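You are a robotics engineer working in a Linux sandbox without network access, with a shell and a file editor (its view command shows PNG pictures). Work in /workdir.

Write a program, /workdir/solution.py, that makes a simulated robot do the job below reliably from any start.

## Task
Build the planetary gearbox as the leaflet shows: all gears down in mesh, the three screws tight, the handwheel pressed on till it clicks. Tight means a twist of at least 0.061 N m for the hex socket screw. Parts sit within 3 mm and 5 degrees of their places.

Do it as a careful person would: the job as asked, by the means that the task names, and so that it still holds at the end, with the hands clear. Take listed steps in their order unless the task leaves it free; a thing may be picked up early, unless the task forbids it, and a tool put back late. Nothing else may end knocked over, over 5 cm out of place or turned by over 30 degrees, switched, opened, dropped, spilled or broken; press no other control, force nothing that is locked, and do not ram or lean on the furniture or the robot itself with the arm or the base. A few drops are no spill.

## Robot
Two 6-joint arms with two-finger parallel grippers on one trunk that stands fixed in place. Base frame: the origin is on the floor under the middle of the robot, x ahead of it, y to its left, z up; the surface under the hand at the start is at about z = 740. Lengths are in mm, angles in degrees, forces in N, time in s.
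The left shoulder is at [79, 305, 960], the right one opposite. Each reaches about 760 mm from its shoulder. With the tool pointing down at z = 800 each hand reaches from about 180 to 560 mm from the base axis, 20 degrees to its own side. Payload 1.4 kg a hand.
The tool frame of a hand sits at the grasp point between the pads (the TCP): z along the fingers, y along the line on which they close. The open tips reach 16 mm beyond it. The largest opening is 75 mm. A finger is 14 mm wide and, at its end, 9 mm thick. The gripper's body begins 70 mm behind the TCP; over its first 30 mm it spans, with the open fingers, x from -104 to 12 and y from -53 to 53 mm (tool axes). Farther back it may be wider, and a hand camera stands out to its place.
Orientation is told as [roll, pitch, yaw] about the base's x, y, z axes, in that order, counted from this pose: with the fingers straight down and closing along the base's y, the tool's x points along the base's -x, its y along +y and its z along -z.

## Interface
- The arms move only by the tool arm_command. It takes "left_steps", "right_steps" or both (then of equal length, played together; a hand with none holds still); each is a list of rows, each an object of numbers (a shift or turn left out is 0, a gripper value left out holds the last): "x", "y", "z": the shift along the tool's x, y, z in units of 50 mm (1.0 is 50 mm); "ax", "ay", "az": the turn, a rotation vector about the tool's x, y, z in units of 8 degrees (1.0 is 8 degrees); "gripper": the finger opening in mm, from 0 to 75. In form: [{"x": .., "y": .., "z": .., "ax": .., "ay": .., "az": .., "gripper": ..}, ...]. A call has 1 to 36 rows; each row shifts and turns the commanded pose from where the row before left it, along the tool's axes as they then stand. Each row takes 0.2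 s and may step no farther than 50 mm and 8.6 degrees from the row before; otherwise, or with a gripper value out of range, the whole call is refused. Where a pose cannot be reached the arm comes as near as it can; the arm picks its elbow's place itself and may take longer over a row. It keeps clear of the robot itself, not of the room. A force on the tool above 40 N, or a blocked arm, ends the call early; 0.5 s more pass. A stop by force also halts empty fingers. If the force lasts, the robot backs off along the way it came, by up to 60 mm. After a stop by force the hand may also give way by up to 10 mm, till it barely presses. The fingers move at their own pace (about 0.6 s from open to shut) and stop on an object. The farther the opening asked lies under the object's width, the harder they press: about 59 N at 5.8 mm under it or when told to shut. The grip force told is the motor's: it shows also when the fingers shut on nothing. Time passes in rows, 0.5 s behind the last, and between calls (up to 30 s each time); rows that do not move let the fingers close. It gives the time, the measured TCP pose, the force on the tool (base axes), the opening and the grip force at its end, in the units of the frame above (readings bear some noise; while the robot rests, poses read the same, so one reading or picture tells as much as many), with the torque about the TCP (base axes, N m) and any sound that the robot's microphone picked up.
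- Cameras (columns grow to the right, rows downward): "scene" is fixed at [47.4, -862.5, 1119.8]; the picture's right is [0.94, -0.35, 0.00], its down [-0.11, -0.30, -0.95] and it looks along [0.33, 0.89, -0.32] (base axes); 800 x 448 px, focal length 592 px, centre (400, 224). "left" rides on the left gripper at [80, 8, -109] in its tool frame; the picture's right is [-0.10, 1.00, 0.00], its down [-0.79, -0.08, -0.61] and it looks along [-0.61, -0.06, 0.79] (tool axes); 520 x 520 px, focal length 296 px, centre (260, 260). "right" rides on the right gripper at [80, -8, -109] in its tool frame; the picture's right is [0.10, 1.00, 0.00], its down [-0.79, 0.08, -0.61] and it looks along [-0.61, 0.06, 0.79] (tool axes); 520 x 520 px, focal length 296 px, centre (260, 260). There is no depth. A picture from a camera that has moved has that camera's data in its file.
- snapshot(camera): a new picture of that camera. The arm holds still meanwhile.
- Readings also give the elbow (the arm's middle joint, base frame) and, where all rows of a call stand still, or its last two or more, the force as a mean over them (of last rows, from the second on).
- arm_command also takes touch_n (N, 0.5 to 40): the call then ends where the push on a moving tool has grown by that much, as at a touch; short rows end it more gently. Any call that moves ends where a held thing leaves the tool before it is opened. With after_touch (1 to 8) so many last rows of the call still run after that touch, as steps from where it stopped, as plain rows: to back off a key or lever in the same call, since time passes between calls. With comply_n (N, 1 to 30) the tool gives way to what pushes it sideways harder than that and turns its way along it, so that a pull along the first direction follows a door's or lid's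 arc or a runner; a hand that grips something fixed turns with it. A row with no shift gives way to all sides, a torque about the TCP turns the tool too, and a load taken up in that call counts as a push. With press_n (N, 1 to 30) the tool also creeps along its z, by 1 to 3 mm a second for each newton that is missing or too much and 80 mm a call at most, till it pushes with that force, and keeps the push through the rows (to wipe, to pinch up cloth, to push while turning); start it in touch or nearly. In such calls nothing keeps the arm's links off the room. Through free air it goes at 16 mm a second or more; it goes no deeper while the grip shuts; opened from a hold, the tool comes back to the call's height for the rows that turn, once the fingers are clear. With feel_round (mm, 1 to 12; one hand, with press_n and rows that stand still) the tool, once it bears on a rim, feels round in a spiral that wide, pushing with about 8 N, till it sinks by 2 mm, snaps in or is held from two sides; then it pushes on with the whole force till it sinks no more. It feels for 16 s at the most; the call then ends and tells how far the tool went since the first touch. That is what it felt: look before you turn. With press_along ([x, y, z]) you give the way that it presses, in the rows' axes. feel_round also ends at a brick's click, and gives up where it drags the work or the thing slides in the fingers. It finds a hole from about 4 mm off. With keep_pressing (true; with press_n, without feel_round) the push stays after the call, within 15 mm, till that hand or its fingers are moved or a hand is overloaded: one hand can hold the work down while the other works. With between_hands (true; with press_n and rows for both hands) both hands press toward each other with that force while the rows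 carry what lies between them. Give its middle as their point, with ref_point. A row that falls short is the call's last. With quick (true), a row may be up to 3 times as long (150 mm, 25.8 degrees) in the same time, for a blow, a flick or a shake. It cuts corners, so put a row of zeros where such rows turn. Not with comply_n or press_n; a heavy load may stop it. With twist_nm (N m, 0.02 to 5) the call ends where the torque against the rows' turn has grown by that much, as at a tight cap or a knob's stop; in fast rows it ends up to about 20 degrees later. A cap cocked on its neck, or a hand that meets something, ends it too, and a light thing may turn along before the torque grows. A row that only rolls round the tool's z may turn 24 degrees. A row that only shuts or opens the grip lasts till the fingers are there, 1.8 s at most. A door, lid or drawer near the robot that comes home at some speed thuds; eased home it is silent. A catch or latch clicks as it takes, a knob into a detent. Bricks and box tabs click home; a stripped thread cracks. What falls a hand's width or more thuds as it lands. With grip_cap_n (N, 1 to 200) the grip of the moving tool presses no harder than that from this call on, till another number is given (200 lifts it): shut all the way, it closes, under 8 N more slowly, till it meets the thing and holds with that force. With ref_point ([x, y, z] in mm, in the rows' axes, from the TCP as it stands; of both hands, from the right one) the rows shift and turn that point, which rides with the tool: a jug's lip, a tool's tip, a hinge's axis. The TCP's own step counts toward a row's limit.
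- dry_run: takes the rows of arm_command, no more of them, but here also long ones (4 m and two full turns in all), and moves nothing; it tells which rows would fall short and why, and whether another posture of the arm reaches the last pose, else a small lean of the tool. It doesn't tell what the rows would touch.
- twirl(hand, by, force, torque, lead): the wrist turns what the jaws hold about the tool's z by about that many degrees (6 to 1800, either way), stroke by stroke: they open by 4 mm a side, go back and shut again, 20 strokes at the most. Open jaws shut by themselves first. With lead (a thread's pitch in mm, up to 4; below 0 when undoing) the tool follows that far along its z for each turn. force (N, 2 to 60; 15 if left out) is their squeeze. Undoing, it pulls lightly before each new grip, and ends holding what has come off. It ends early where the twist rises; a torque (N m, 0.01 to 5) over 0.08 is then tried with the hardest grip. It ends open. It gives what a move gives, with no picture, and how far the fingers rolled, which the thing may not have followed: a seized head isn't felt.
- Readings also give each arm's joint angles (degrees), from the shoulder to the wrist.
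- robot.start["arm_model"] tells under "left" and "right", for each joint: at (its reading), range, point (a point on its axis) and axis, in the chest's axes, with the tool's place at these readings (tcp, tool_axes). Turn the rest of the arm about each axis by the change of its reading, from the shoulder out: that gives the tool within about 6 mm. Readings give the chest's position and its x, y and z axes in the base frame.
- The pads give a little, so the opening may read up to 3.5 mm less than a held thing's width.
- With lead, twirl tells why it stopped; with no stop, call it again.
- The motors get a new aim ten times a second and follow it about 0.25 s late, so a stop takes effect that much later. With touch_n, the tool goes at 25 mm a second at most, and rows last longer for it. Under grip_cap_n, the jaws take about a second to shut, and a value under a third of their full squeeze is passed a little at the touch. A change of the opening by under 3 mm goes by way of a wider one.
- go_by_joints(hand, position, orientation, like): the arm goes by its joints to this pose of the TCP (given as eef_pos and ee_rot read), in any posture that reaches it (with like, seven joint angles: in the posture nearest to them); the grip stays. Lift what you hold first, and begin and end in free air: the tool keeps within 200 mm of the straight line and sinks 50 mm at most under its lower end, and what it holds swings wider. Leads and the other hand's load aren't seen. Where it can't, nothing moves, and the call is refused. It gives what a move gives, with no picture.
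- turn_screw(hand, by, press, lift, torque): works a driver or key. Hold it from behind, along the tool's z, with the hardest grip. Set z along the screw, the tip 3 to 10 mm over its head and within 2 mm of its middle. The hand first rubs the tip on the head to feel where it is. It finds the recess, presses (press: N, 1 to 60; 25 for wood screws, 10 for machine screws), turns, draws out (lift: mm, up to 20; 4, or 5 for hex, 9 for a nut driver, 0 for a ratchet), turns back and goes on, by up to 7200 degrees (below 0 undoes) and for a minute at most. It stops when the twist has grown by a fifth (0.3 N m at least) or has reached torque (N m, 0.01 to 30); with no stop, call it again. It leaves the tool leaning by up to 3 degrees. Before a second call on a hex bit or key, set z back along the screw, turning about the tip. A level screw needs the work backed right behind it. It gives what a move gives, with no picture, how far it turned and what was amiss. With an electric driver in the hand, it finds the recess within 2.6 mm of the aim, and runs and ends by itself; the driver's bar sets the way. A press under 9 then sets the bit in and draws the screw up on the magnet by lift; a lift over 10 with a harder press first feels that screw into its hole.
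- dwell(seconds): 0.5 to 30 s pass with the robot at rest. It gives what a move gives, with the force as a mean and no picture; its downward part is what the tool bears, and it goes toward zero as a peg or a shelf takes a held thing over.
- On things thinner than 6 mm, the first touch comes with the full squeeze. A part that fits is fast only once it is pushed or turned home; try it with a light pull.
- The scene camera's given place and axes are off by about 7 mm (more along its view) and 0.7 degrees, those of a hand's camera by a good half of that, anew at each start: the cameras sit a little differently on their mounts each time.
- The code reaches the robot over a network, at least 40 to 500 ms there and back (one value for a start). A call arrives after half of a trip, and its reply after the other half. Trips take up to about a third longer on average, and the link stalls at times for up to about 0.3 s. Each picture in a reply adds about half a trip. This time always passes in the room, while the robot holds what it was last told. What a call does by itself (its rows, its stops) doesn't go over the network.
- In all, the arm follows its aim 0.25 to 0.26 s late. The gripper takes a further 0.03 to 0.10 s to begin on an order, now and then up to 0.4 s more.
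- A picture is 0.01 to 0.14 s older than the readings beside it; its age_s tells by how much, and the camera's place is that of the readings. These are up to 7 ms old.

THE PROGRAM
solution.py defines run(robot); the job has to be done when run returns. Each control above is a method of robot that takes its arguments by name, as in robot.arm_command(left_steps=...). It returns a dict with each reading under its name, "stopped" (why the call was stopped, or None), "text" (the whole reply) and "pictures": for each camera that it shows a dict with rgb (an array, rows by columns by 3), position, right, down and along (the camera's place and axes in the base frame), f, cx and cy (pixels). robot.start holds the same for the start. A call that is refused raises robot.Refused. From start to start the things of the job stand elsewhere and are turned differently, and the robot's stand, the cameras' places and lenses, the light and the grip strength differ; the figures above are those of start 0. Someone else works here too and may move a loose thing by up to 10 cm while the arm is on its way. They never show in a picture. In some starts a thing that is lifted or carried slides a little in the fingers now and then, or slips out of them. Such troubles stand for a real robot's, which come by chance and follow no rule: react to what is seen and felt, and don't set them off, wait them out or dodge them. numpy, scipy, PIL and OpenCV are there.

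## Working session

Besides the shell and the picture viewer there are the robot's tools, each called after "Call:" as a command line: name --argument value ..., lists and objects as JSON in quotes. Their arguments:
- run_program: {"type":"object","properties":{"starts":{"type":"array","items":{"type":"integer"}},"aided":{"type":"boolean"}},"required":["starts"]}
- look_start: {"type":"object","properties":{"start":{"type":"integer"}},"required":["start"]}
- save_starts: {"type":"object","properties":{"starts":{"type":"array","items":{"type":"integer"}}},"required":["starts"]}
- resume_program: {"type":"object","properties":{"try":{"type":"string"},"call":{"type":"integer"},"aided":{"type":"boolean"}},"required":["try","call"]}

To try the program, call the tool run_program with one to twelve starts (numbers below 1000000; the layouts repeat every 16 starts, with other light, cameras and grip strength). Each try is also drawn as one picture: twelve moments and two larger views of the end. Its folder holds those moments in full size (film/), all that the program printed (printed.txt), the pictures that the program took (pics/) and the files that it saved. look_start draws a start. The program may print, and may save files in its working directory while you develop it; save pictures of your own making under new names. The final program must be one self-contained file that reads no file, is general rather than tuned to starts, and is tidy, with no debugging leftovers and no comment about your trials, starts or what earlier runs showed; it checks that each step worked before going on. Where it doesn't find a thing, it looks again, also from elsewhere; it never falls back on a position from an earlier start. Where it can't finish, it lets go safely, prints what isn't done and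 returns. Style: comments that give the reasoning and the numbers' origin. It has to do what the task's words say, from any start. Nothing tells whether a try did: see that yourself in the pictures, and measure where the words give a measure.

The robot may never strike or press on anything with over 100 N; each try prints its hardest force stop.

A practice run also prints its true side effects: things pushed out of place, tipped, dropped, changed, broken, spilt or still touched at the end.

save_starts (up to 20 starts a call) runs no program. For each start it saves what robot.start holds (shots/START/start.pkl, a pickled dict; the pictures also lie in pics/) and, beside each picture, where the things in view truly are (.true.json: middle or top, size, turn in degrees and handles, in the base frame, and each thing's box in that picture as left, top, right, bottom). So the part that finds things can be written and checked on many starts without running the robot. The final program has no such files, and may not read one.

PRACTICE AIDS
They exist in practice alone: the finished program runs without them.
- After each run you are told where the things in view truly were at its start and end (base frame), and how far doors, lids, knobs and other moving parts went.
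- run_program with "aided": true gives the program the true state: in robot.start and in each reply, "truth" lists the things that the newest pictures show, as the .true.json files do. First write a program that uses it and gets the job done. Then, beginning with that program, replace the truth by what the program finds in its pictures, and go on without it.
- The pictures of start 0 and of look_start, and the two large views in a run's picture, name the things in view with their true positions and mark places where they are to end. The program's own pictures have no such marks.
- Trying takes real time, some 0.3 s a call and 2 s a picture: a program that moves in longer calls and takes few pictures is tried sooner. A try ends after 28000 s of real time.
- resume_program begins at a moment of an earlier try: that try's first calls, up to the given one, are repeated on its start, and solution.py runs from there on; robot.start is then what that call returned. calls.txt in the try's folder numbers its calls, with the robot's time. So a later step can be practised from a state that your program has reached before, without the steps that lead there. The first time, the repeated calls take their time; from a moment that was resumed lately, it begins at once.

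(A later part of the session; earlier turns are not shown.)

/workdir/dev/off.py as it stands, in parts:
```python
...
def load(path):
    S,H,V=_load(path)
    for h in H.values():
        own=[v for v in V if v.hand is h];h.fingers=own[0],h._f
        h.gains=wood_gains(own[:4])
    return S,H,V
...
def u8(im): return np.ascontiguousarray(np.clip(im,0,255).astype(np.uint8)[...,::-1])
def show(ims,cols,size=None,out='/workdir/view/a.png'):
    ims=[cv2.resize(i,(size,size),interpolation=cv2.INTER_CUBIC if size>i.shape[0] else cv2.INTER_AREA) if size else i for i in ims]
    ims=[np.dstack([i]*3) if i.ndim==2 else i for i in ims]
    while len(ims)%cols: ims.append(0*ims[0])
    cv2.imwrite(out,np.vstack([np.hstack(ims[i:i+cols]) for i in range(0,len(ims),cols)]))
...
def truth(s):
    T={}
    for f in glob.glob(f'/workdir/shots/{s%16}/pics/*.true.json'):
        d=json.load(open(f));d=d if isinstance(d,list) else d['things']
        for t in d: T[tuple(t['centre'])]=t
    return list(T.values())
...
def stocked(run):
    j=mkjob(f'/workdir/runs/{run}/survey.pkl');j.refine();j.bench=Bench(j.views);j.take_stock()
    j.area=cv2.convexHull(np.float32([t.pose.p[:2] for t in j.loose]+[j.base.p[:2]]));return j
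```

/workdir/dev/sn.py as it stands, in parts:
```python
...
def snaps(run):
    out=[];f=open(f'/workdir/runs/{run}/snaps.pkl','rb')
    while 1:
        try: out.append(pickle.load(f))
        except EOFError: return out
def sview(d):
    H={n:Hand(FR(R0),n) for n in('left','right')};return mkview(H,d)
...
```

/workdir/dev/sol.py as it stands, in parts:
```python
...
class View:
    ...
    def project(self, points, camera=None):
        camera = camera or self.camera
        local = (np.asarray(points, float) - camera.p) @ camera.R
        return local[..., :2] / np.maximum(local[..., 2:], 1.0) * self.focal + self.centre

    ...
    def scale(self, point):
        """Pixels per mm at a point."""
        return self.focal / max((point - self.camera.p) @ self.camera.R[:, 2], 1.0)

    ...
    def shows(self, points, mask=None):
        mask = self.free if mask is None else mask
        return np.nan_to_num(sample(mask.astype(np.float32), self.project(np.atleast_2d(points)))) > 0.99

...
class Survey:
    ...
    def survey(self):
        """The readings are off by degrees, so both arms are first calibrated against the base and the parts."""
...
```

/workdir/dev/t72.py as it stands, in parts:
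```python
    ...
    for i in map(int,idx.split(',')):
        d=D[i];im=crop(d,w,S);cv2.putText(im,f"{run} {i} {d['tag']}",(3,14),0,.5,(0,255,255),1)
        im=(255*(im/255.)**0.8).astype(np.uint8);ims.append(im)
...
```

View /workdir/view/a.png

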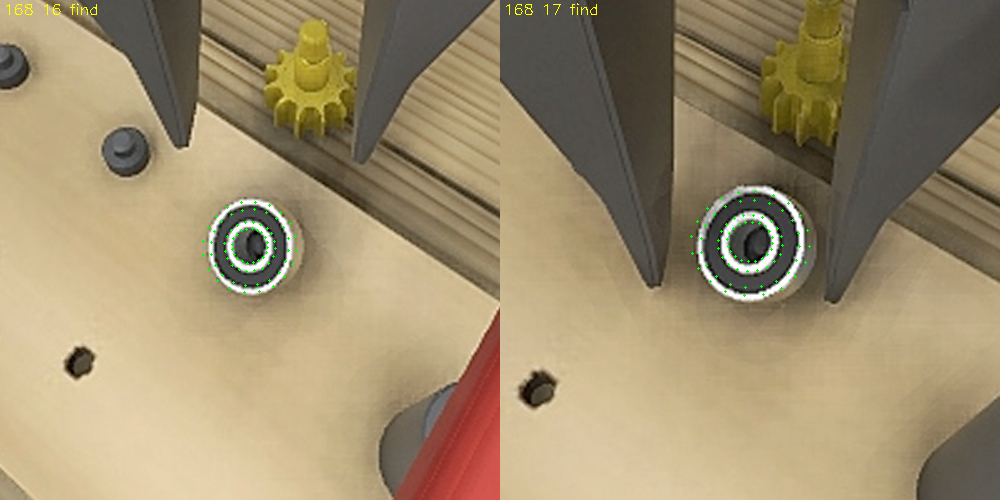

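```bash
cd /workdir/dev; sed -n 41,94p ../runs/031_start168/log.txt | grep -vE " base|@|#" | cut -c1-130; cat > t81.py <<'E'
from sn import *
run='031_start168';D=snaps(run);at=np.array(D[16]['pose'][0])+[0,0,5];ims=[]
S,H,V=load(f'/workdir/runs/{run}/survey.pkl')
def cr(v,tag):
    c=v.project(at);w=60*v.scale(at);S=200
    if not v.shows(at)[0]: return
    M=np.array([[-S/w,0,S/2+c[0]*S/w],[0,-S/w,S/2+c[1]*S/w]]);im=cv2.warpAffine(u8(v.rgb),M,(S,S),flags=cv2.INTER_CUBIC);cv2.putText(im,tag,(3,14),0,.5,(0,255,255),1);ims.append(im)
for i,v in enumerate(V):
    if v.scale(at)>0.9: cr(v,f's{i}')
for i,d in enumerate(D[:18]): cr(sview(d),f"{i} {d['tag']}")
show(ims,7)
E
python3 t81.py; python3 -c "
from off import *
for t in truth(168):
    if 'bearing' in t['name']: print(t)"
```

```text
== bearing [368.7 -253.7 752.0] direct right 0 0.35 0.04 0.39 0.15 t 82.20
 pegs 14.79 17.79 0.50
 leaning 0.90 0.57
 refind bearing [-1.3 -1.2 0.0] 0.00 0.90 1.00 False
 touch [-0.2 0.1 1.3] [-0.0 0.2 0.2] [-1.5 -0.2 8.5] 8.90 0
 pegs 15.47 18.72 0.52
 leaning 0.85 0.48
 refind bearing [-0.5 -0.6 0.0] 0.00 0.85 1.00 False
 at grasp [-1.2 -0.5 -0.5]
 shut 20.70 51.00 [-0.8 0.3 -0.1]
 held [-2.2 0.2 16.6] [2.9 0.5 -0.0] 0.00 0.40 0.80 20.70
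 held [-2.4 0.2 16.6] [3.1 0.5 0.0] 0.00 0.44 0.80 20.70
 put down [325.0 -150.0 740.0] [0.2 -0.0 1.2] [-0.6 -2.2 8.1]
== bearing [325.2 -150.0 740.0] direct right 0 0.00 0.04 0.04 0.00 t 137.20
 refind bearing [1.7 1.6 0.0] 0.00 0.81 1.00 False
 touch [-0.6 -0.2 1.4] [-0.2 -0.2 -0.0] [-0.6 -0.7 9.8] 8.81 1.81
 refind bearing [-0.1 -1.8 0.0] 0.00 0.73 1.00 False
 at grasp [-1.0 -1.7 -0.5]
 shut 20.60 51.00 [-0.9 2.0 -0.5]
 held [0.9 -0.2 17.0] [-0.0 1.7 -0.0] 0.00 0.78 0.79 20.60
 held [0.8 -0.2 17.0] [0.0 0.0 -0.0] 0.00 0.70 0.79 20.60
 held [0.8 -0.3 17.0] [0.0 -0.1 -0.0] 0.00 0.74 0.79 20.60
 built bearing [-0.2 0.1 -0.0] -0.00 0.69 1.00
== bearing [343.0 -320.6 752.0] direct right -7 0.00 1.52 1.52 0.00 t 166.40
 pegs 43.60 45.56 0.69
 refind bearing [-2.1 -0.7 0.0] 0.00 0.82 1.00 False
 touch [-1.6 -0.8 4.4] [-0.3 0.3 0.3] [-2.0 -0.3 10.0] 8.57 0
 pegs 45.31 46.01 0.64
 refind bearing [0.4 -0.7 0.0] 0.00 0.74 1.00 False
 at grasp [0.3 -0.1 -0.5]
 shut 20.30 50.60 [1.8 -0.5 -0.5]
 held [-1.9 -0.4 17.8] [-0.7 -1.1 0.0] 0.00 0.73 0.79 20.30
 held [-2.2 0.0 17.8] [0.3 0.4 -0.0] 0.00 0.74 0.79 20.30
{'name': 'ball bearing', 'centre': [370.0, -251.0, 758.0], 'size': [22.0, 22.0, 7.0], 'yaw': -85.0, 'tilt': 18, 'foot_top_z': [751.0, 766.0], 'box': [80, 236, 99, 254]}
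{'name': 'ball bearing', 'centre': [346.0, -318.0, 755.0], 'size': [22.0, 22.0, 7.0], 'yaw': -78.0, 'tilt': 0, 'foot_top_z': [752.0, 759.0], 'box': [20, 225, 42, 243]}
{'name': 'ball bearing', 'centre': [385.0, -336.0, 761.0], 'size': [22.0, 22.0, 7.0], 'yaw': -90.0, 'tilt': 0, 'foot_top_z': [758.0, 765.0], 'box': [24, 255, 45, 271]}
```

View /workdir/view/a.png

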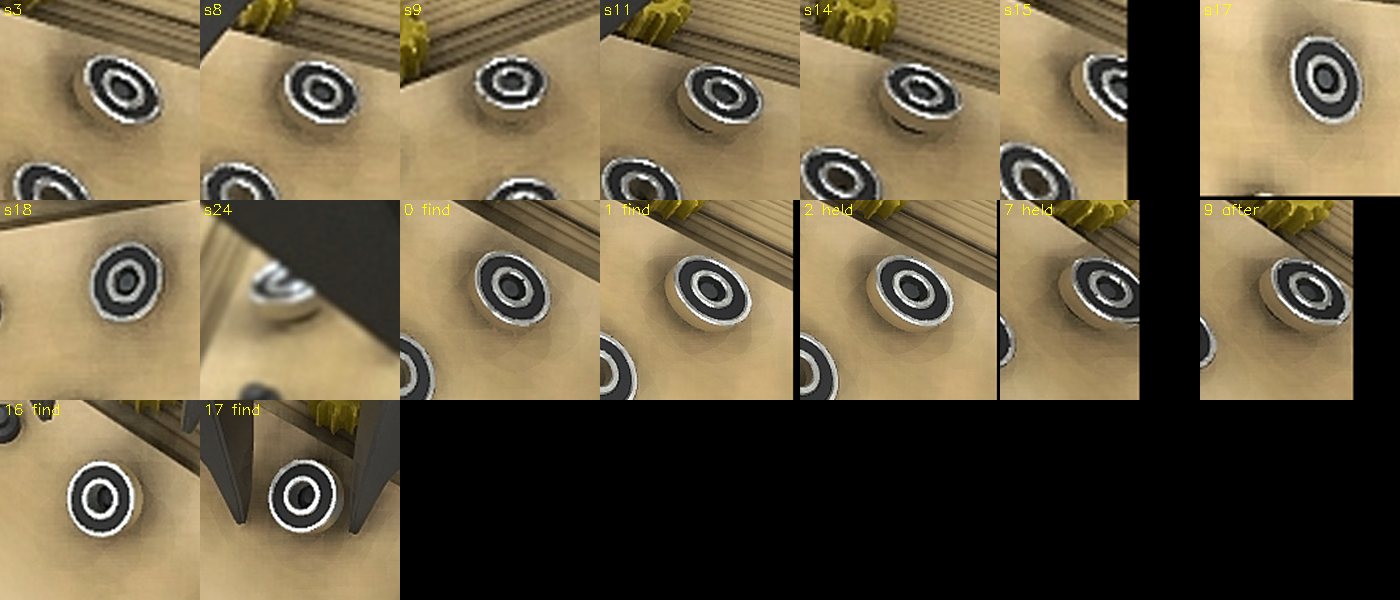

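```bash
cd /workdir && ls && wc -l src/*.py
```

```text
dev
mem.log
pics
runs
shots
solution.py
src
src_023
src_027
src_029
src_030
start0
view
   166 src/10_head.py
   347 src/20_view.py
   347 src/30_parts.py
   252 src/40_hand.py
   125 src/50_room.py
   162 src/55_grasp.py
   254 src/60_job.py
   678 src/65_work.py
  2331 total
```

```bash
cd /workdir && cp -r src src_031 2>/dev/null; cat src/65_work.py
```

```text
# ---------------------------------------------------------------- the job
# Heights of a part's underside in the base's frame: at rest, where it has to find its seat's mouth,
# and where it first meets anything. They were read from the arm when parts touched there.
HEIGHTS = {
    BEARING: (10.7, 28.0, 28.0),        # on a collar; the post
    SUN: (10.7, 21.0, 21.0),            # on a collar; the pin
    PLANET: (10.9, 17.7, 28.0),         # on its bearing; that bearing's rim; the post
    RING: (10.0, 22.0, 25.0),           # on the disc; the planets' teeth
    KEEPER: (26.5, 28.0, 48.7),         # the posts sink 1.5 mm into it; the sun's shaft
    SCREW: (28.5, 34.5, 34.5),          # on the mouth of a post's thread; the keeper
    HANDWHEEL: (39.0, 48.7, 48.7),      # clicked home; the sun's shaft
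}
KEEPER_TOP = HEIGHTS[KEEPER][0] + KEEPER.height
# Where a part is aimed from try to try (mm along the camera's view and across it).
SEARCH = [(0, 0), (-0.4, 0), (0, -0.4), (-0.8, 0), (0.7, 0), (0, 0.7), (-1.4, 0), (0, -0.8), (1.4, 0), (-2.1, 0), (0, 0)]
# A screw's bevelled tip finds its hole from 1.2 mm off, so these places cover all within 3.5 mm.
SCREW_SEARCH = np.vstack([np.zeros((2, 3)), polar(-1.5, np.arange(6) * 60.0), polar(-2.7, np.arange(6) * 60.0 + 30)])
HOLE_PATTERN = ring_pattern([(1.6, 0.4), (2.8, 0), (3.9, 1), (99, 0.5)], 4.05, 0.15)     # a hole in the keeper
TOOTH_SEARCH = (0, 0, 0, 0.25, 0, -0.25, 0.5, 0, 0.25, -0.25, 0.5, 0)       # shares of a pitch, after teeth met teeth
# An M5 screw goes 0.8 mm a turn, and its head of 5 mm starts 4 mm above the keeper: five turns.
PITCH, HEAD_HEIGHT, HEAD_GAP = 0.8, 5.0, 4.0
HEAD_GRIP = 2.0                 # the tips end this far under the felt top, which lies 0.6 mm too low
SCREW_OPENING, SCREW_SQUEEZE = 20.0, 3.0        # openings round the head; the second gives 30 to 50 N
TIGHT = 0.09                    # N m beyond the wrist's friction: the task's 0.061 with room for the reading's noise


def made_up(aside, miss):
    """How far aside to aim next, after a part has landed this far from where it should; half of a miss is chance."""
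    return shortened(aside - shortened(miss * [1, 1, 0], 2.0) / 2, 2.5)


class Job(Survey):
    mesh = 0.0                  # the turn, in the base's frame, at which a planet meshes
    posts = POST_ANGLES         # in the order in which they get their planets

    # ------------------------------------------------------------ moving parts

    def travel(self, hand, goal, opening=None):
        """Bring a hand to a pose over the bench, with the other one out of its way."""
        for other in self.hands:
            if other is not hand and flat(other.pose.p - self.parking(other).p) > 40:
                self.park(other)
        hand.trail = TRAIL_DOWN
        load = None if hand.thing is None else hand.thing.kind.hull(hand.hold.inverse())
        way = clear_way(hand, self.room(hand.thing), goal, round(max(hand.opening, opening or 0)), load)
        hand.go(way[0], step=20)
        hand.go(way[1], step=35, grip=opening)
        hand.go(goal, step=20)

    def refind(self, hand, thing, reach, any_yaw=False):
        """Take a picture and correct a loose thing's pose, unless the key is in the way."""
        if self.room().hides((hand.pose @ hand.mount).p, thing.pose):
            return
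        view = hand.look()
        hidden = self.dark_solids(thing) if thing.kind.tint is dark else [self.handle()]
        pose = thing.kind.fit(view, thing.pose, reach, hidden, any_yaw)
        if any_yaw and thing.kind.tint is dark:         # a screw may have fallen over
            kind, judged = judge_screw([view], pose, hidden, thing.kind)
            if kind is not thing.kind:
                thing.kind, pose = kind, kind.fit(view, judged, 2, hidden, any_yaw=False)
        if thing.kind is BEARING and self.room().on_board(pose.p) and not view.grazes(pose.p):
            pose, thing.askew = self.among_pegs(view, pose, hidden)
        note(" refind", thing.kind.name, pose.p - thing.pose.p, wrap(pose.yaw - thing.pose.yaw), pose.score, pose.share, view.grazes(thing.pose.p))
        snap(view, "find", thing.kind, pose)
        found = pose.score > 0.55 and pose.share > 0.3
        if view.grazes(thing.pose.p):           # it only tells how far aside the thing lies
            aside = polar(1, heading(thing.pose.p - view.camera.p) + 90)
            thing.pose = thing.pose.moved(found * aside * (aside @ (pose.p - thing.pose.p)))
        elif found:
            thing.pose = nearest_alike(thing.kind, pose, thing.pose.yaw)
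        else:
            raise Trouble(f"the {thing.kind.name} is not where it was")

    def among_pegs(self, view, pose, hidden):
        """A bearing on the board lies flat, sits on a peg or leans on one. Tells its pose, and whether it leans."""
        mask = view.free_of(hidden + [BEARING.hull(pose, 1)]).astype(np.float32)
        board = BOARD.match(view, view.tinted(dark), mask, self.board, 5, 1.0, [-1, 0, 1])
        if board.score > 0.45:
            self.board = board
        peg = min(self.board.at([[*peg, 0] for peg in PEGS]), key=lambda peg: flat(peg - pose.p))
        top = view.locate(view.project(pose.at([0, 0, BEARING.height])), TABLE + PEG_SHOULDER + BEARING.height)
        note(" pegs", flat(pose.p - peg), flat(top - peg), board.score)
        if flat(top - peg) < 6:
            if pose.p[2] < TABLE + BOARD_TOP + 3:
                pose.p = top - UP * BEARING.height
        elif flat(pose.p - peg) < 20:
            # With one edge on the peg's shoulder it leans by 20 degrees, which lifts its middle by 3.5 mm.
            leaning = BEARING.fit(view, pose.moved(UP * 3.5, polar(20, heading(peg - pose.p) - 90)), 5, hidden)
            note(" leaning", leaning.score, pose.score)
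            if leaning.score > pose.score:
                leaning.p, leaning.R = np.append(leaning.at([0, 0, BEARING.middle])[:2], pose.p[2]), pose.R
                return leaning, True
        return pose, False

    def pick(self, hand, thing, lean, way):
        """Take a loose part; False if it turns out to lie otherwise than the grasp needs."""
        kind, grip, hold = thing.kind, GRIPS[thing.kind], holding(thing.kind, way, lean)
        over, tips = (thing.pose @ hold).moved(UP * HOVER), tips_height(kind, lean)
        footing, steep = self.room().footing(over, grip.opening), lean > BUILDING_LEAN
        lookout = viewpoint(hand, self.room(), thing.pose, over, grip.opening, 40 * steep)
        self.travel(hand, lookout, grip.opening)
        # From low down, a screw does not show how it lies.
        self.refind(hand, thing, 15, any_yaw=not steep or kind.tint is not dark)
        if thing.kind is not kind:
            return False
        eye = (hand.pose @ hand.mount).p
        if np.linalg.norm(lookout.p - over.p) + abs(wrap(lookout.yaw - over.yaw)) > 1:
            self.travel(hand, (thing.pose @ hold).moved(UP * HOVER))
        above = thing.pose.p[2] - TABLE - footing
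        # An arm sags as it reaches across, and it is stiffer the nearer it works to its shoulder.
        sag = max(0.02 * hand.side * (over.p[1] - self.base.p[1]), 0)
        beyond = 5 + flat(over.p - shoulder(hand.side)) / 80
        for doubt in (6, 9, 12):
            # The open tips touch the ground beside the part: that tells its height better than any picture.
            touch = (thing.pose @ hold).moved(-UP * (above + tips))
            hand.descend(touch, beyond, height=HOVER - 5)
            error = hand.pose.p[2] - touch.p[2]
            note(" touch", hand.pose.p - touch.p, turn_vector(hand.pose.R @ touch.R.T), hand.force, beyond, sag)
            if error < sag + doubt:             # higher up, they have met something else
                sight = thing.pose.p - eye
                thing.pose = thing.pose.moved(sight * error / sight[2])
            self.refind(hand, thing, 6 + lean / 7)
            if 4.5 - beyond < error < sag + doubt:      # lower down, they may have met nothing
                break
        else:
            raise Trouble("the fingers do not reach the ground beside the " + kind.name)
        for _ in range(3):
            off = rz(-hand.pose.yaw) @ (hand.pose.p - (thing.pose @ hold).p)
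            note(" at grasp", off)
            if abs(off[0]) < 2 and abs(off[1]) < min(grip.width / 6, 2.5) and abs(off[2]) < 2.2 + tips * (tips < 2):
                break
            hand.descend(thing.pose @ hold, height=30)
        if hand.touching:
            hand.ease()
        hand.set_grip(0)
        note(" shut", hand.opening, hand.reply[hand.name + "_finger_force"], ((thing.pose @ hold).inverse() @ hand.pose).p)
        hand.thing, hand.hold, hand.first_hold = thing, thing.pose.inverse() @ hand.pose, None
        self.see_held(hand.look(), 8)
        self.draw_clear(hand)
        hand.rise(35)
        return True

    def draw_clear(self, hand):
        """A standing screw topples at a touch, so a part beside one is drawn away before it is lifted."""
        thing = hand.thing
        rim = thing.pose.at([[*point, 1.0] for layer in thing.kind.layers for point in along_line(layer[2][0], 4)])
        if all(min(map(flat, rim - other.pose.p)) > 10 for other in self.loose if other.kind is SCREW and other is not thing):
            return
        room = self.room(thing)
        shift = max(circle(8, 0, 16), key=lambda shift: room.gaps(rim + shift).min())
        note(" draw clear", shift, room.gaps(rim).min(), room.gaps(rim + shift).min())
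        hand.follow([hand.pose.moved(shift * share) for share in np.linspace(0.2, 1, 5)], 0)

    def see_held(self, view, reach=6):
        """Correct the held part's place in the fingers; tells how well the picture bears it out."""
        hand = view.hand
        kind, before = hand.thing.kind, view.tool @ hand.hold.inverse()
        if not hand.holds():
            raise Trouble(f"the {kind.name} is not in the fingers")
        large = kind in (RING, KEEPER)
        pose = (kind.fit_by_size if large else kind.fit)(view, before, reach, [self.handle()], any_yaw=kind is RING)
        score = pose.score
        snap(view, "held", kind, pose)
        note(" held", (view.tool.inverse() @ pose).p, rz(-view.tool.yaw - 180) @ (pose.p - before.p), wrap(pose.yaw - before.yaw), pose.score, pose.share, hand.opening)
        if score < 0.55 or pose.share < 0.3 or view.grazes(before.p):
            return score
        if hand.first_hold is not None and not large:
            # A part that seems to have come toward the camera has slid down: it lies farther along the line of sight.
            first = view.tool @ hand.first_hold.inverse()
            sight = pose.at([0, 0, kind.middle]) - view.camera.p
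            sight /= -sight[2]
            pose = pose.moved(sight * (pose.p[2] - first.p[2]))
            slid = (first.p - pose.p)[:2] @ sight[:2] / (flat(sight) ** 2 + 0.03)
            note("  SLID", slid) if slid > 1.8 else 0
            pose = pose.moved(sight * slid * (slid > 1.8))
        hand.hold = (nearest_alike(kind, pose, before.yaw) if large else pose).inverse() @ view.tool
        hand.first_hold = hand.first_hold or hand.hold
        return score

    def let_go(self, hand):
        hand.ease()
        hand.set_grip(max(GRIPS[hand.thing.kind].width, hand.opening) + 7)
        hand.thing = hand.hold = None
        hand.rise(50)

    def put_down(self, hand, taker=None):
        """Set the held part on a free place of the bench; taker is the grasp that is to take it from there."""
        thing = hand.thing
        spot = self.free_spot(thing, hand, taker)
        self.travel(hand, (spot @ hand.hold).moved(UP * 35))
        self.see_held(hand.look())
        hand.descend(spot @ hand.hold, beyond=7)
        note(" put down", spot.p, hand.part.p - spot.p, hand.force)
        thing.pose, thing.askew = Pose([*hand.part.p[:2], TABLE], rz(hand.part.yaw)), False
        self.let_go(hand)
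        if thing.kind is LYING:         # it may have rolled
            self.refind(hand, thing, 15, any_yaw=True)

    # ------------------------------------------------------------ planning

    def seats(self, kind):
        """Where a part of this kind may go next, in the base's frame; gears are turned so that they mesh."""
        # The ring turns 18/48 as far as a planet; a planet's tooth on its post's line meets a gap of the ring.
        axes = rz({PLANET: self.mesh, RING: self.mesh * 18 / 48}.get(kind, 0))
        rest = HEIGHTS[kind][0]
        places = [UP * rest] if kind.count == 1 else [polar(POST_CIRCLE, angle, rest) for angle in self.posts]
        free = [Pose(place, axes) for place in places if all(flat(thing.pose.p - place) > 10 for thing in self.placed(kind))]
        return free[:1] if kind is PLANET else free

    def order_posts(self):
        """Neighbouring planets leave the fingers little room, so the post where that matters most is served first."""
        def as_last(angle):
            room, rest = self.room(), HEIGHTS[PLANET][0]
            for other in (angle - 120, angle + 120):
                room.add_part(PLANET, self.base @ Pose(polar(POST_CIRCLE, other, rest)))
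            seat = self.base @ Pose(polar(POST_CIRCLE, angle, rest), rz(self.mesh))
            grasps = [((lean / 10) ** 2, (hand, holding(PLANET, 0, lean))) for hand, lean in product(self.hands, LEANS[:5])]
            return cheapest(grasps, lambda grasp: best_place(grasp[0], room, PLANET, [seat], grasp[1], seat.p[2])[0])[0]
        self.posts = sorted(POST_ANGLES, key=as_last, reverse=True)
        note("posts", self.posts, [as_last(angle) for angle in self.posts])

    def best_seat(self, hand, room, kind, hold):
        if kind is LYING:
            kind, hold = SCREW, STOOD_UP.inverse() @ hold
        seats = [self.base @ seat for seat in self.seats(kind)]
        floor = KEEPER_TOP + 1 if kind is SCREW else HEIGHTS[kind][0]       # what is lower cannot be in the way
        return best_place(hand, room, kind, seats, hold, self.base.p[2] + floor)

    def free_spot(self, thing, giver, taker):
        """A bare place among the parts where one hand can set a thing down and a given grasp take it again."""
        kind, room = thing.kind, self.room(thing)
        hand, lean, way = taker or (giver, 0, GRIPS[kind].ways[0])
        grid = np.array([[x, y, TABLE] for x in range(220, 560, 15) for y in range(-450, 450, 15)])
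        gaps = room.gaps(grid + UP, filled=True) - kind.radius
        bare = self.bench.bare(grid[:, None] + np.vstack([circle(kind.radius + 8, 0, 12), [[0, 0, 0]]])).mean(1)
        inside = np.array([self.inside(place) for place in grid])
        reaches = [np.linalg.norm((grid - shoulder(arm.side))[:, :2], axis=1) for arm in (giver, hand)]
        rough = (4 * ramp(gaps, 45, 5) ** 2 + 3 * (1 - bare) + 3 * ramp(inside, 0, -40) + ramp(grid[:, 0], 280, 220)
                 + 2 * ramp(reaches[0], 380, 520) + 3 * ramp(reaches[1], 380, 500)
                 + np.linalg.norm(grid - self.base.p, axis=1) / 400)
        rough[(gaps < 5) | (inside < -40) | (bare < 0.4)] = np.inf
< truncated lines 244-393 >
...felt_at(hand.part.p[2] + first - 0.5 - part().p[2])
                note(" @ lower", where(self, hand, seat))
            if part().p[2] > rest + 2 and (kind in (PLANET, RING) or part().p[2] < entry - 2):
                # Teeth that stand on teeth, and a part that sticks in its fit, come free when it is rocked.
                swing = 120 / max(kind.radius, 20)
                hand.swivel(hand.part.p, swing * np.array([0.5, 1, 0.5, 0, -0.5, -1, -0.5, 0]), push)
                hand.press(max(part().p[2] - rest, 0) if part().p[2] < entry - 2 else 1, push)
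                note(" @ rocked", where(self, hand, seat), hand.force)
            if kind is HANDWHEEL and part().p[2] < entry - 3 and not hand.heard:
                hand.press(2, 2.5 * push)
            # A planet that gets onto its bearing again and again, but not down, is held up by the fingers.
            entered += kind is PLANET and part().p[2] < entry - 2.2
            if hand.heard if kind is HANDWHEEL else part().p[2] < down or entered > 2:
                return Pose(seat.p, rz(part().yaw) if kind is not KEEPER else seat.R)
            level, height = self.base.p[2], part().p[2]
            if check() < 0.8 and kind is RING:
                raise Trouble("the ring gear has tilted in the fingers")
            self.base = self.base.moved(UP * (level - self.base.p[2]))      # the arm bends while it pushes
            note(" @ down", where(self, hand, seat), hand.force)
            clashes += kind in (PLANET, RING) and height > 20.5
            if height > entry + 1.2:
                away = away + 1.0 if away < 3 else 0.0
            elif height > entry - 2.2:
                away = max(away - 0.7, -0.6)
        raise Trouble(f"the {kind.name} did not go down")

    def insert_screw(self, hand, push=PUSH):
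        """Lower the held screw into a hole of the keeper, and tell that seat.

        The hole leaves the shank 0.25 mm all round, so it is sought in the picture itself. Pictures tell heights
        poorly: the tip first feels the keeper beside the hole, and is in when it gets lower than that.
        """
        seat, aside = self.approach(hand), np.zeros(3)
        top, axes, viewwise = self.base.p[2] + KEEPER_TOP, (self.base @ seat).R, rz(hand.pose.yaw + 180)

        def lower(place, beyond=6.5):
            """Tells how far from this place the tip has come to rest."""
            hand.descend(Pose(place, axes) @ hand.hold, beyond, height=30)
            note(" @ in" if beyond else " @ trial", viewwise.T @ (hand.part.p - place), hand.force)
            return hand.part.p - place

        def mouth():
            return Pose([*self.base.at(seat.p + UP * 6)[:2], top])

        def see_hole():
            """From just above the keeper, where the screw stands 11 mm beyond the hole in the picture."""
            sight = hand.part.p - (hand.pose @ hand.mount).p
            lower(mouth().p + viewwise @ [11, 0, 0] + 9 * sight / sight[2], 0)
            view = hand.look()
            self.see_held(view)
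            self.see_base(view, 3)
            place, score = view.find_pattern(view.tinted(bright), mouth(), HOLE_PATTERN, 2.7, 0.15)
            clear = view.shows(place + circle(3.3, 0, 12), view.free_of(hand.load(view.tool))).all()
            snap(view, "hole", SCREW, Pose(place))
            note(" hole", viewwise.T @ (place - mouth().p), score, clear)
            return place if score > 0.45 and clear else mouth().p
        hole = see_hole()
        for _ in range(3):
            # Toward the hub, a push cannot tip the keeper off its posts.
            miss = lower(hole + polar(6, heading(self.base.p - hole)))
            hand.felt_at(top)
            if miss[2] > -3:            # lower down, it may have met nothing
                break
        for count, dither in enumerate(SCREW_SEARCH @ viewwise.T):
            if count % 3 == 2:
                hole = see_hole()
            aside = made_up(aside, miss + aside)
            miss = lower(hole + dither + aside)
            if miss[2] > 1:
                hand.felt_at(top)
            if push:
                hand.press(max(6 + miss[2], 0) if miss[2] < -2.5 else 1, push)
            note(" @ on", viewwise.T @ (hand.part.p - hole), hand.part.p[2] - top + 34.5, hand.force, truly(self, hand))
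            if hand.part.p[2] < top - 3:
                return seat
        raise Trouble("the screw did not go down")

    def insert_lying(self, hand):
        """A screw that was taken lying goes in with the hand leaning the other way.

        It would swivel between the pads under a push, so it is only lowered.
        """
        screw = hand.thing
        screw.kind, hand.hold, hand.first_hold = SCREW, STOOD_UP.inverse() @ hand.hold, None
        try:
            return self.insert_screw(hand, push=0)
        except Trouble:
            screw.kind, hand.hold, hand.first_hold = LYING, STOOD_UP @ hand.hold, None
            raise

    def add(self, kind):
        things = [thing for thing in self.loose if thing.kind is kind or (thing.kind, kind) == (LYING, SCREW)]
        if not things:
            raise Trouble(f"a {kind.name} was not found")
        if kind is PLANET and not self.placed(PLANET):
            self.order_posts()
        # A lying screw needs the most room, so it gets the first choice of a hole.
        thing = min(things, key=lambda thing: (self.failures_at(thing), thing.kind is not LYING, flat(thing.pose.p - self.base.p)))
        hand = self.fetch(thing)
        thing.pose = {SCREW: self.insert_screw, LYING: self.insert_lying}.get(thing.kind, self.insert)(hand)
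        self.loose.remove(thing)
        self.built.append(thing)
        self.let_go(hand)
        for _ in range(3):
            view = hand.look()
            self.see_base(view)
            self.see_gears(view)
            seen = self.sighted(view, thing, 6)
            if seen.score > 0.45 and flat(seen.p - thing.pose.p) < 4.5:
                return
            hand.rise(25)
        self.built.remove(thing)
        raise Trouble(f"the {kind.name} does not show on its seat")

    # ------------------------------------------------------------ the screws

    def strokes(self, screw):
        """The hand, lean and yaws (clockwise) of the longest stroke round a screw."""
        room, place = self.room(screw), self.base.at([*screw.pose.p[:2], KEEPER_TOP - 8])
        options = []
        for hand, lean in product(self.hands, (0, 7, -7, 14, -14)):
            yaws = hand.outward(place) + np.arange(105, -106, -7.0)
            tools = [Pose(place) @ holding(SCREW, yaw, lean) for yaw in yaws]
            free = [min(hand.spare(tool, PUSH), hand.spare(tool.moved(UP * 35))) > 4
                    and room.clearance(tool, (8, SCREW_OPENING), self.base.p[2] + KEEPER_TOP + 1) > 2 for tool in tools]
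            for good, run in groupby(zip(yaws, free), lambda pair: pair[1]):
                run = [yaw for yaw, _ in run]
                if good and len(run) > 3:           # a leaning finger grips less of the head
                    worth = np.log(len(run) - 1) - (lean / 11) ** 2 - flat(place - shoulder(hand.side)) / 2000
                    options.append((worth, hand, lean, run))
        if not options:
            raise Trouble("no hand can turn a screw")
        return max(options, key=lambda option: option[0])[1:]

    def come_to_head(self, hand, screw, hold, z, beyond=0.0):
        """Bring the fingertips to height z over a screw; tells how far off they are, by a new picture."""
        def goal():
            return Pose([*self.base.at(screw.pose.p + UP * 10)[:2], z - GRIPS[SCREW].tips]) @ hold
        hand.descend(goal(), beyond, height=26)
        view = hand.look()
        snap(view, "head", SCREW, self.base @ Pose([*screw.pose.p[:2], KEEPER_TOP - 10]))
        if not self.see_base(view, 5) and not self.find_base([view]):
            raise Trouble("the base is not where it was")
        note("  regrip" if not beyond else "  felt", rz(-hand.pose.yaw - 180) @ (hand.pose.p - goal().p), z + hand.pose.p[2] - goal().p[2] - self.base.p[2] - KEEPER_TOP, self.base.yaw, hand.force, "t", hand.reply["time_s"])
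        return hand.pose.p - goal().p

    def feel_head(self, hand, screw, hold, z):
        """The height of a screw's top, felt with shut fingers near height z; pictures tell it less well."""
        hand.rise(z + TIP + 12 - hand.pose.p[2])
        hand.set_grip(0)
        for _ in range(4):
            off = self.come_to_head(hand, screw, hold, z, beyond=6)
            z += off[2] if flat(off) < 2.5 else 0
            if flat(off) < 2.5 and off[2] > -2.5:
                hand.rise(12)
                hand.set_grip(SCREW_OPENING)
                return z
        raise Trouble("a screw's head was not felt")

    def take_head(self, hand, screw, hold, z, lowest):
        """Shut the fingers on a screw's head, with their tips at about height z."""
        for _ in range(8):
            off = self.come_to_head(hand, screw, hold, z)
            if flat(off) < 1.8 and lowest - z < off[2] < 0.7:
                hand.set_grip(SCREW_SQUEEZE)
                if hand.opening > 5:
                    return
                hand.set_grip(SCREW_OPENING)
        raise Trouble("the fingers did not get hold of a screw's head")

    def tighten(self, screw):
        """Drive a screw in with the fingers, stroke by stroke, until its head is down and it resists three times.

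        The robot's own twirl lets these soft arms wander off the head, so each stroke starts from a
        fresh, checked grip. The pads slip at about twice the twist asked for, which spares the thread.
        """
        hand, lean, yaws = self.strokes(screw)
        hold, resisted = holding(SCREW, yaws[0], lean), 0
        note("== tighten", hand.name, lean, len(yaws) * 7, "t", hand.reply["time_s"])
        self.travel(hand, Pose(self.base.at([*screw.pose.p[:2], KEEPER_TOP + 25])) @ hold, 0)
        gap = max(HEAD_GAP - screw.turned * PITCH / 360, 0)
        top = self.feel_head(hand, screw, hold, self.base.p[2] + KEEPER_TOP + HEAD_HEIGHT + gap)
        if top < self.base.p[2] + KEEPER_TOP + 2.2:
            self.built.remove(screw)
            raise Trouble("a screw is not in its hole")
        home = top - gap
        for _ in range(30 + int(2500 / (yaws[0] - yaws[-1]))):
            # The tips must stay off the keeper, or the screw would pull them onto it and seem tight.
            self.take_head(hand, screw, hold, top - HEAD_GRIP - min(top - home, 1) / 2, home - HEAD_GRIP - 1)
            free = (top - home) * 360 / PITCH - 60          # degrees that it should still turn easily
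            fast = free > 60 and not resisted
            angles = np.arange(0, min(yaws[0] - yaws[-1], free if fast else 105) + 1, 7 if fast else 3)[1:]
            centre, before = self.base.at(screw.pose.p), hand.pose.yaw
            hand.swivel(centre, [0], PUSH)
            stopped = hand.swivel(centre, -angles, PUSH, twist_nm=TIGHT * (2 if fast else 1))["stopped"]
            angle = (before - hand.pose.yaw + 20) % 360 - 20
            note("   stroke", screw.turned, angle, angles[-1], "STOP" if stopped else "", hand.twist, hand.opening, hand.reply[hand.name + "_finger_force"])
            screw.turned += angle
            top = max(top - angle * PITCH / 360, home)
            resisted = resisted + 1 if stopped and hand.opening > 5 else 0
            hand.ease()
            hand.set_grip(SCREW_OPENING)
            if resisted > 2:
                top, resisted = self.feel_head(hand, screw, hold, top), 0
                note("  head", top - home)
                if top < home + 1 and screw.turned > HEAD_GAP * 360 / PITCH:
                    screw.tight = True
                    hand.rise(30)
                    return
                top = max(top, home)
        raise Trouble("a screw did not get tight")

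    # ------------------------------------------------------------ the whole

    def empty_hands(self):
        """Set down what is held, and lift both hands off the work."""
        for hand in self.hands:
            if hand.thing is not None and hand.holds():
                hand.rise(45)
                self.put_down(hand)
            elif hand.pose.p[2] < 830:
                hand.set_grip(min(hand.opening + 8, 75))
                hand.rise(45)
            hand.thing = hand.hold = None

    def persist(self, step):
        """Do a step; when it fails, start it over from a new look at the bench."""
        for failures in range(6):
            try:
                if failures:
                    self.empty_hands()
                    self.look_again(closer=failures > 1)
                return step()
            except Trouble as trouble:
                print(f"A step failed: {trouble}.")
                note("!! trouble", trouble)
        raise Trouble("one step failed six times")

    def advance(self):
        """The next step in the leaflet's order: bearings, sun, planets, ring, keeper, screws, handwheel."""
        kind = next(kind for kind in PARTS if len(self.placed(kind)) < kind.count)
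        slack = [screw for screw in self.placed(SCREW) if not screw.tight]
        # All three screws go in before one is turned: they keep the keeper on its posts.
        if slack and kind is HANDWHEEL:
            self.tighten(slack[0])
        else:
            self.add(kind)

    def build(self):
        self.survey()
        self.persist(self.take_stock)
        for _ in range(24):             # 16 steps, and some that may have to be done again
            if self.undone():
                self.persist(self.advance)

    def withdraw(self):
        """Leave the bench with empty hands; a part for which no free place is found is set down where it hangs."""
        for _ in range(3):
            try:
                self.empty_hands()
                for hand in self.hands:
                    self.park(hand)
                return
            except Trouble as trouble:
                print(f"Clearing the hands failed: {trouble}.")
            for hand in self.hands:
                with suppress(Trouble):
                    if hand.thing is not None and hand.holds():
                        hand.press(hand.part.p[2] - TABLE, 0)
                        self.let_go(hand)

    def undone(self):
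        missing = [(kind.count - len(self.placed(kind)), kind.name) for kind in PARTS]
        slack = sum(not screw.tight for screw in self.placed(SCREW))
        return [f"{count} x {name} to put in" for count, name in missing if count] + [f"{slack} x screw to tighten"] * (slack > 0)


def run(robot):
    cv2.setNumThreads(1)            # the pictures are small; more threads only cost processor time
    job = Job(robot)
    try:
        job.build()
    except Trouble as trouble:
        print(f"Giving up: {trouble}.")
    job.withdraw()
    print("Not done: " + ", ".join(job.undone()) if job.undone() else "The gearbox is built.")
```

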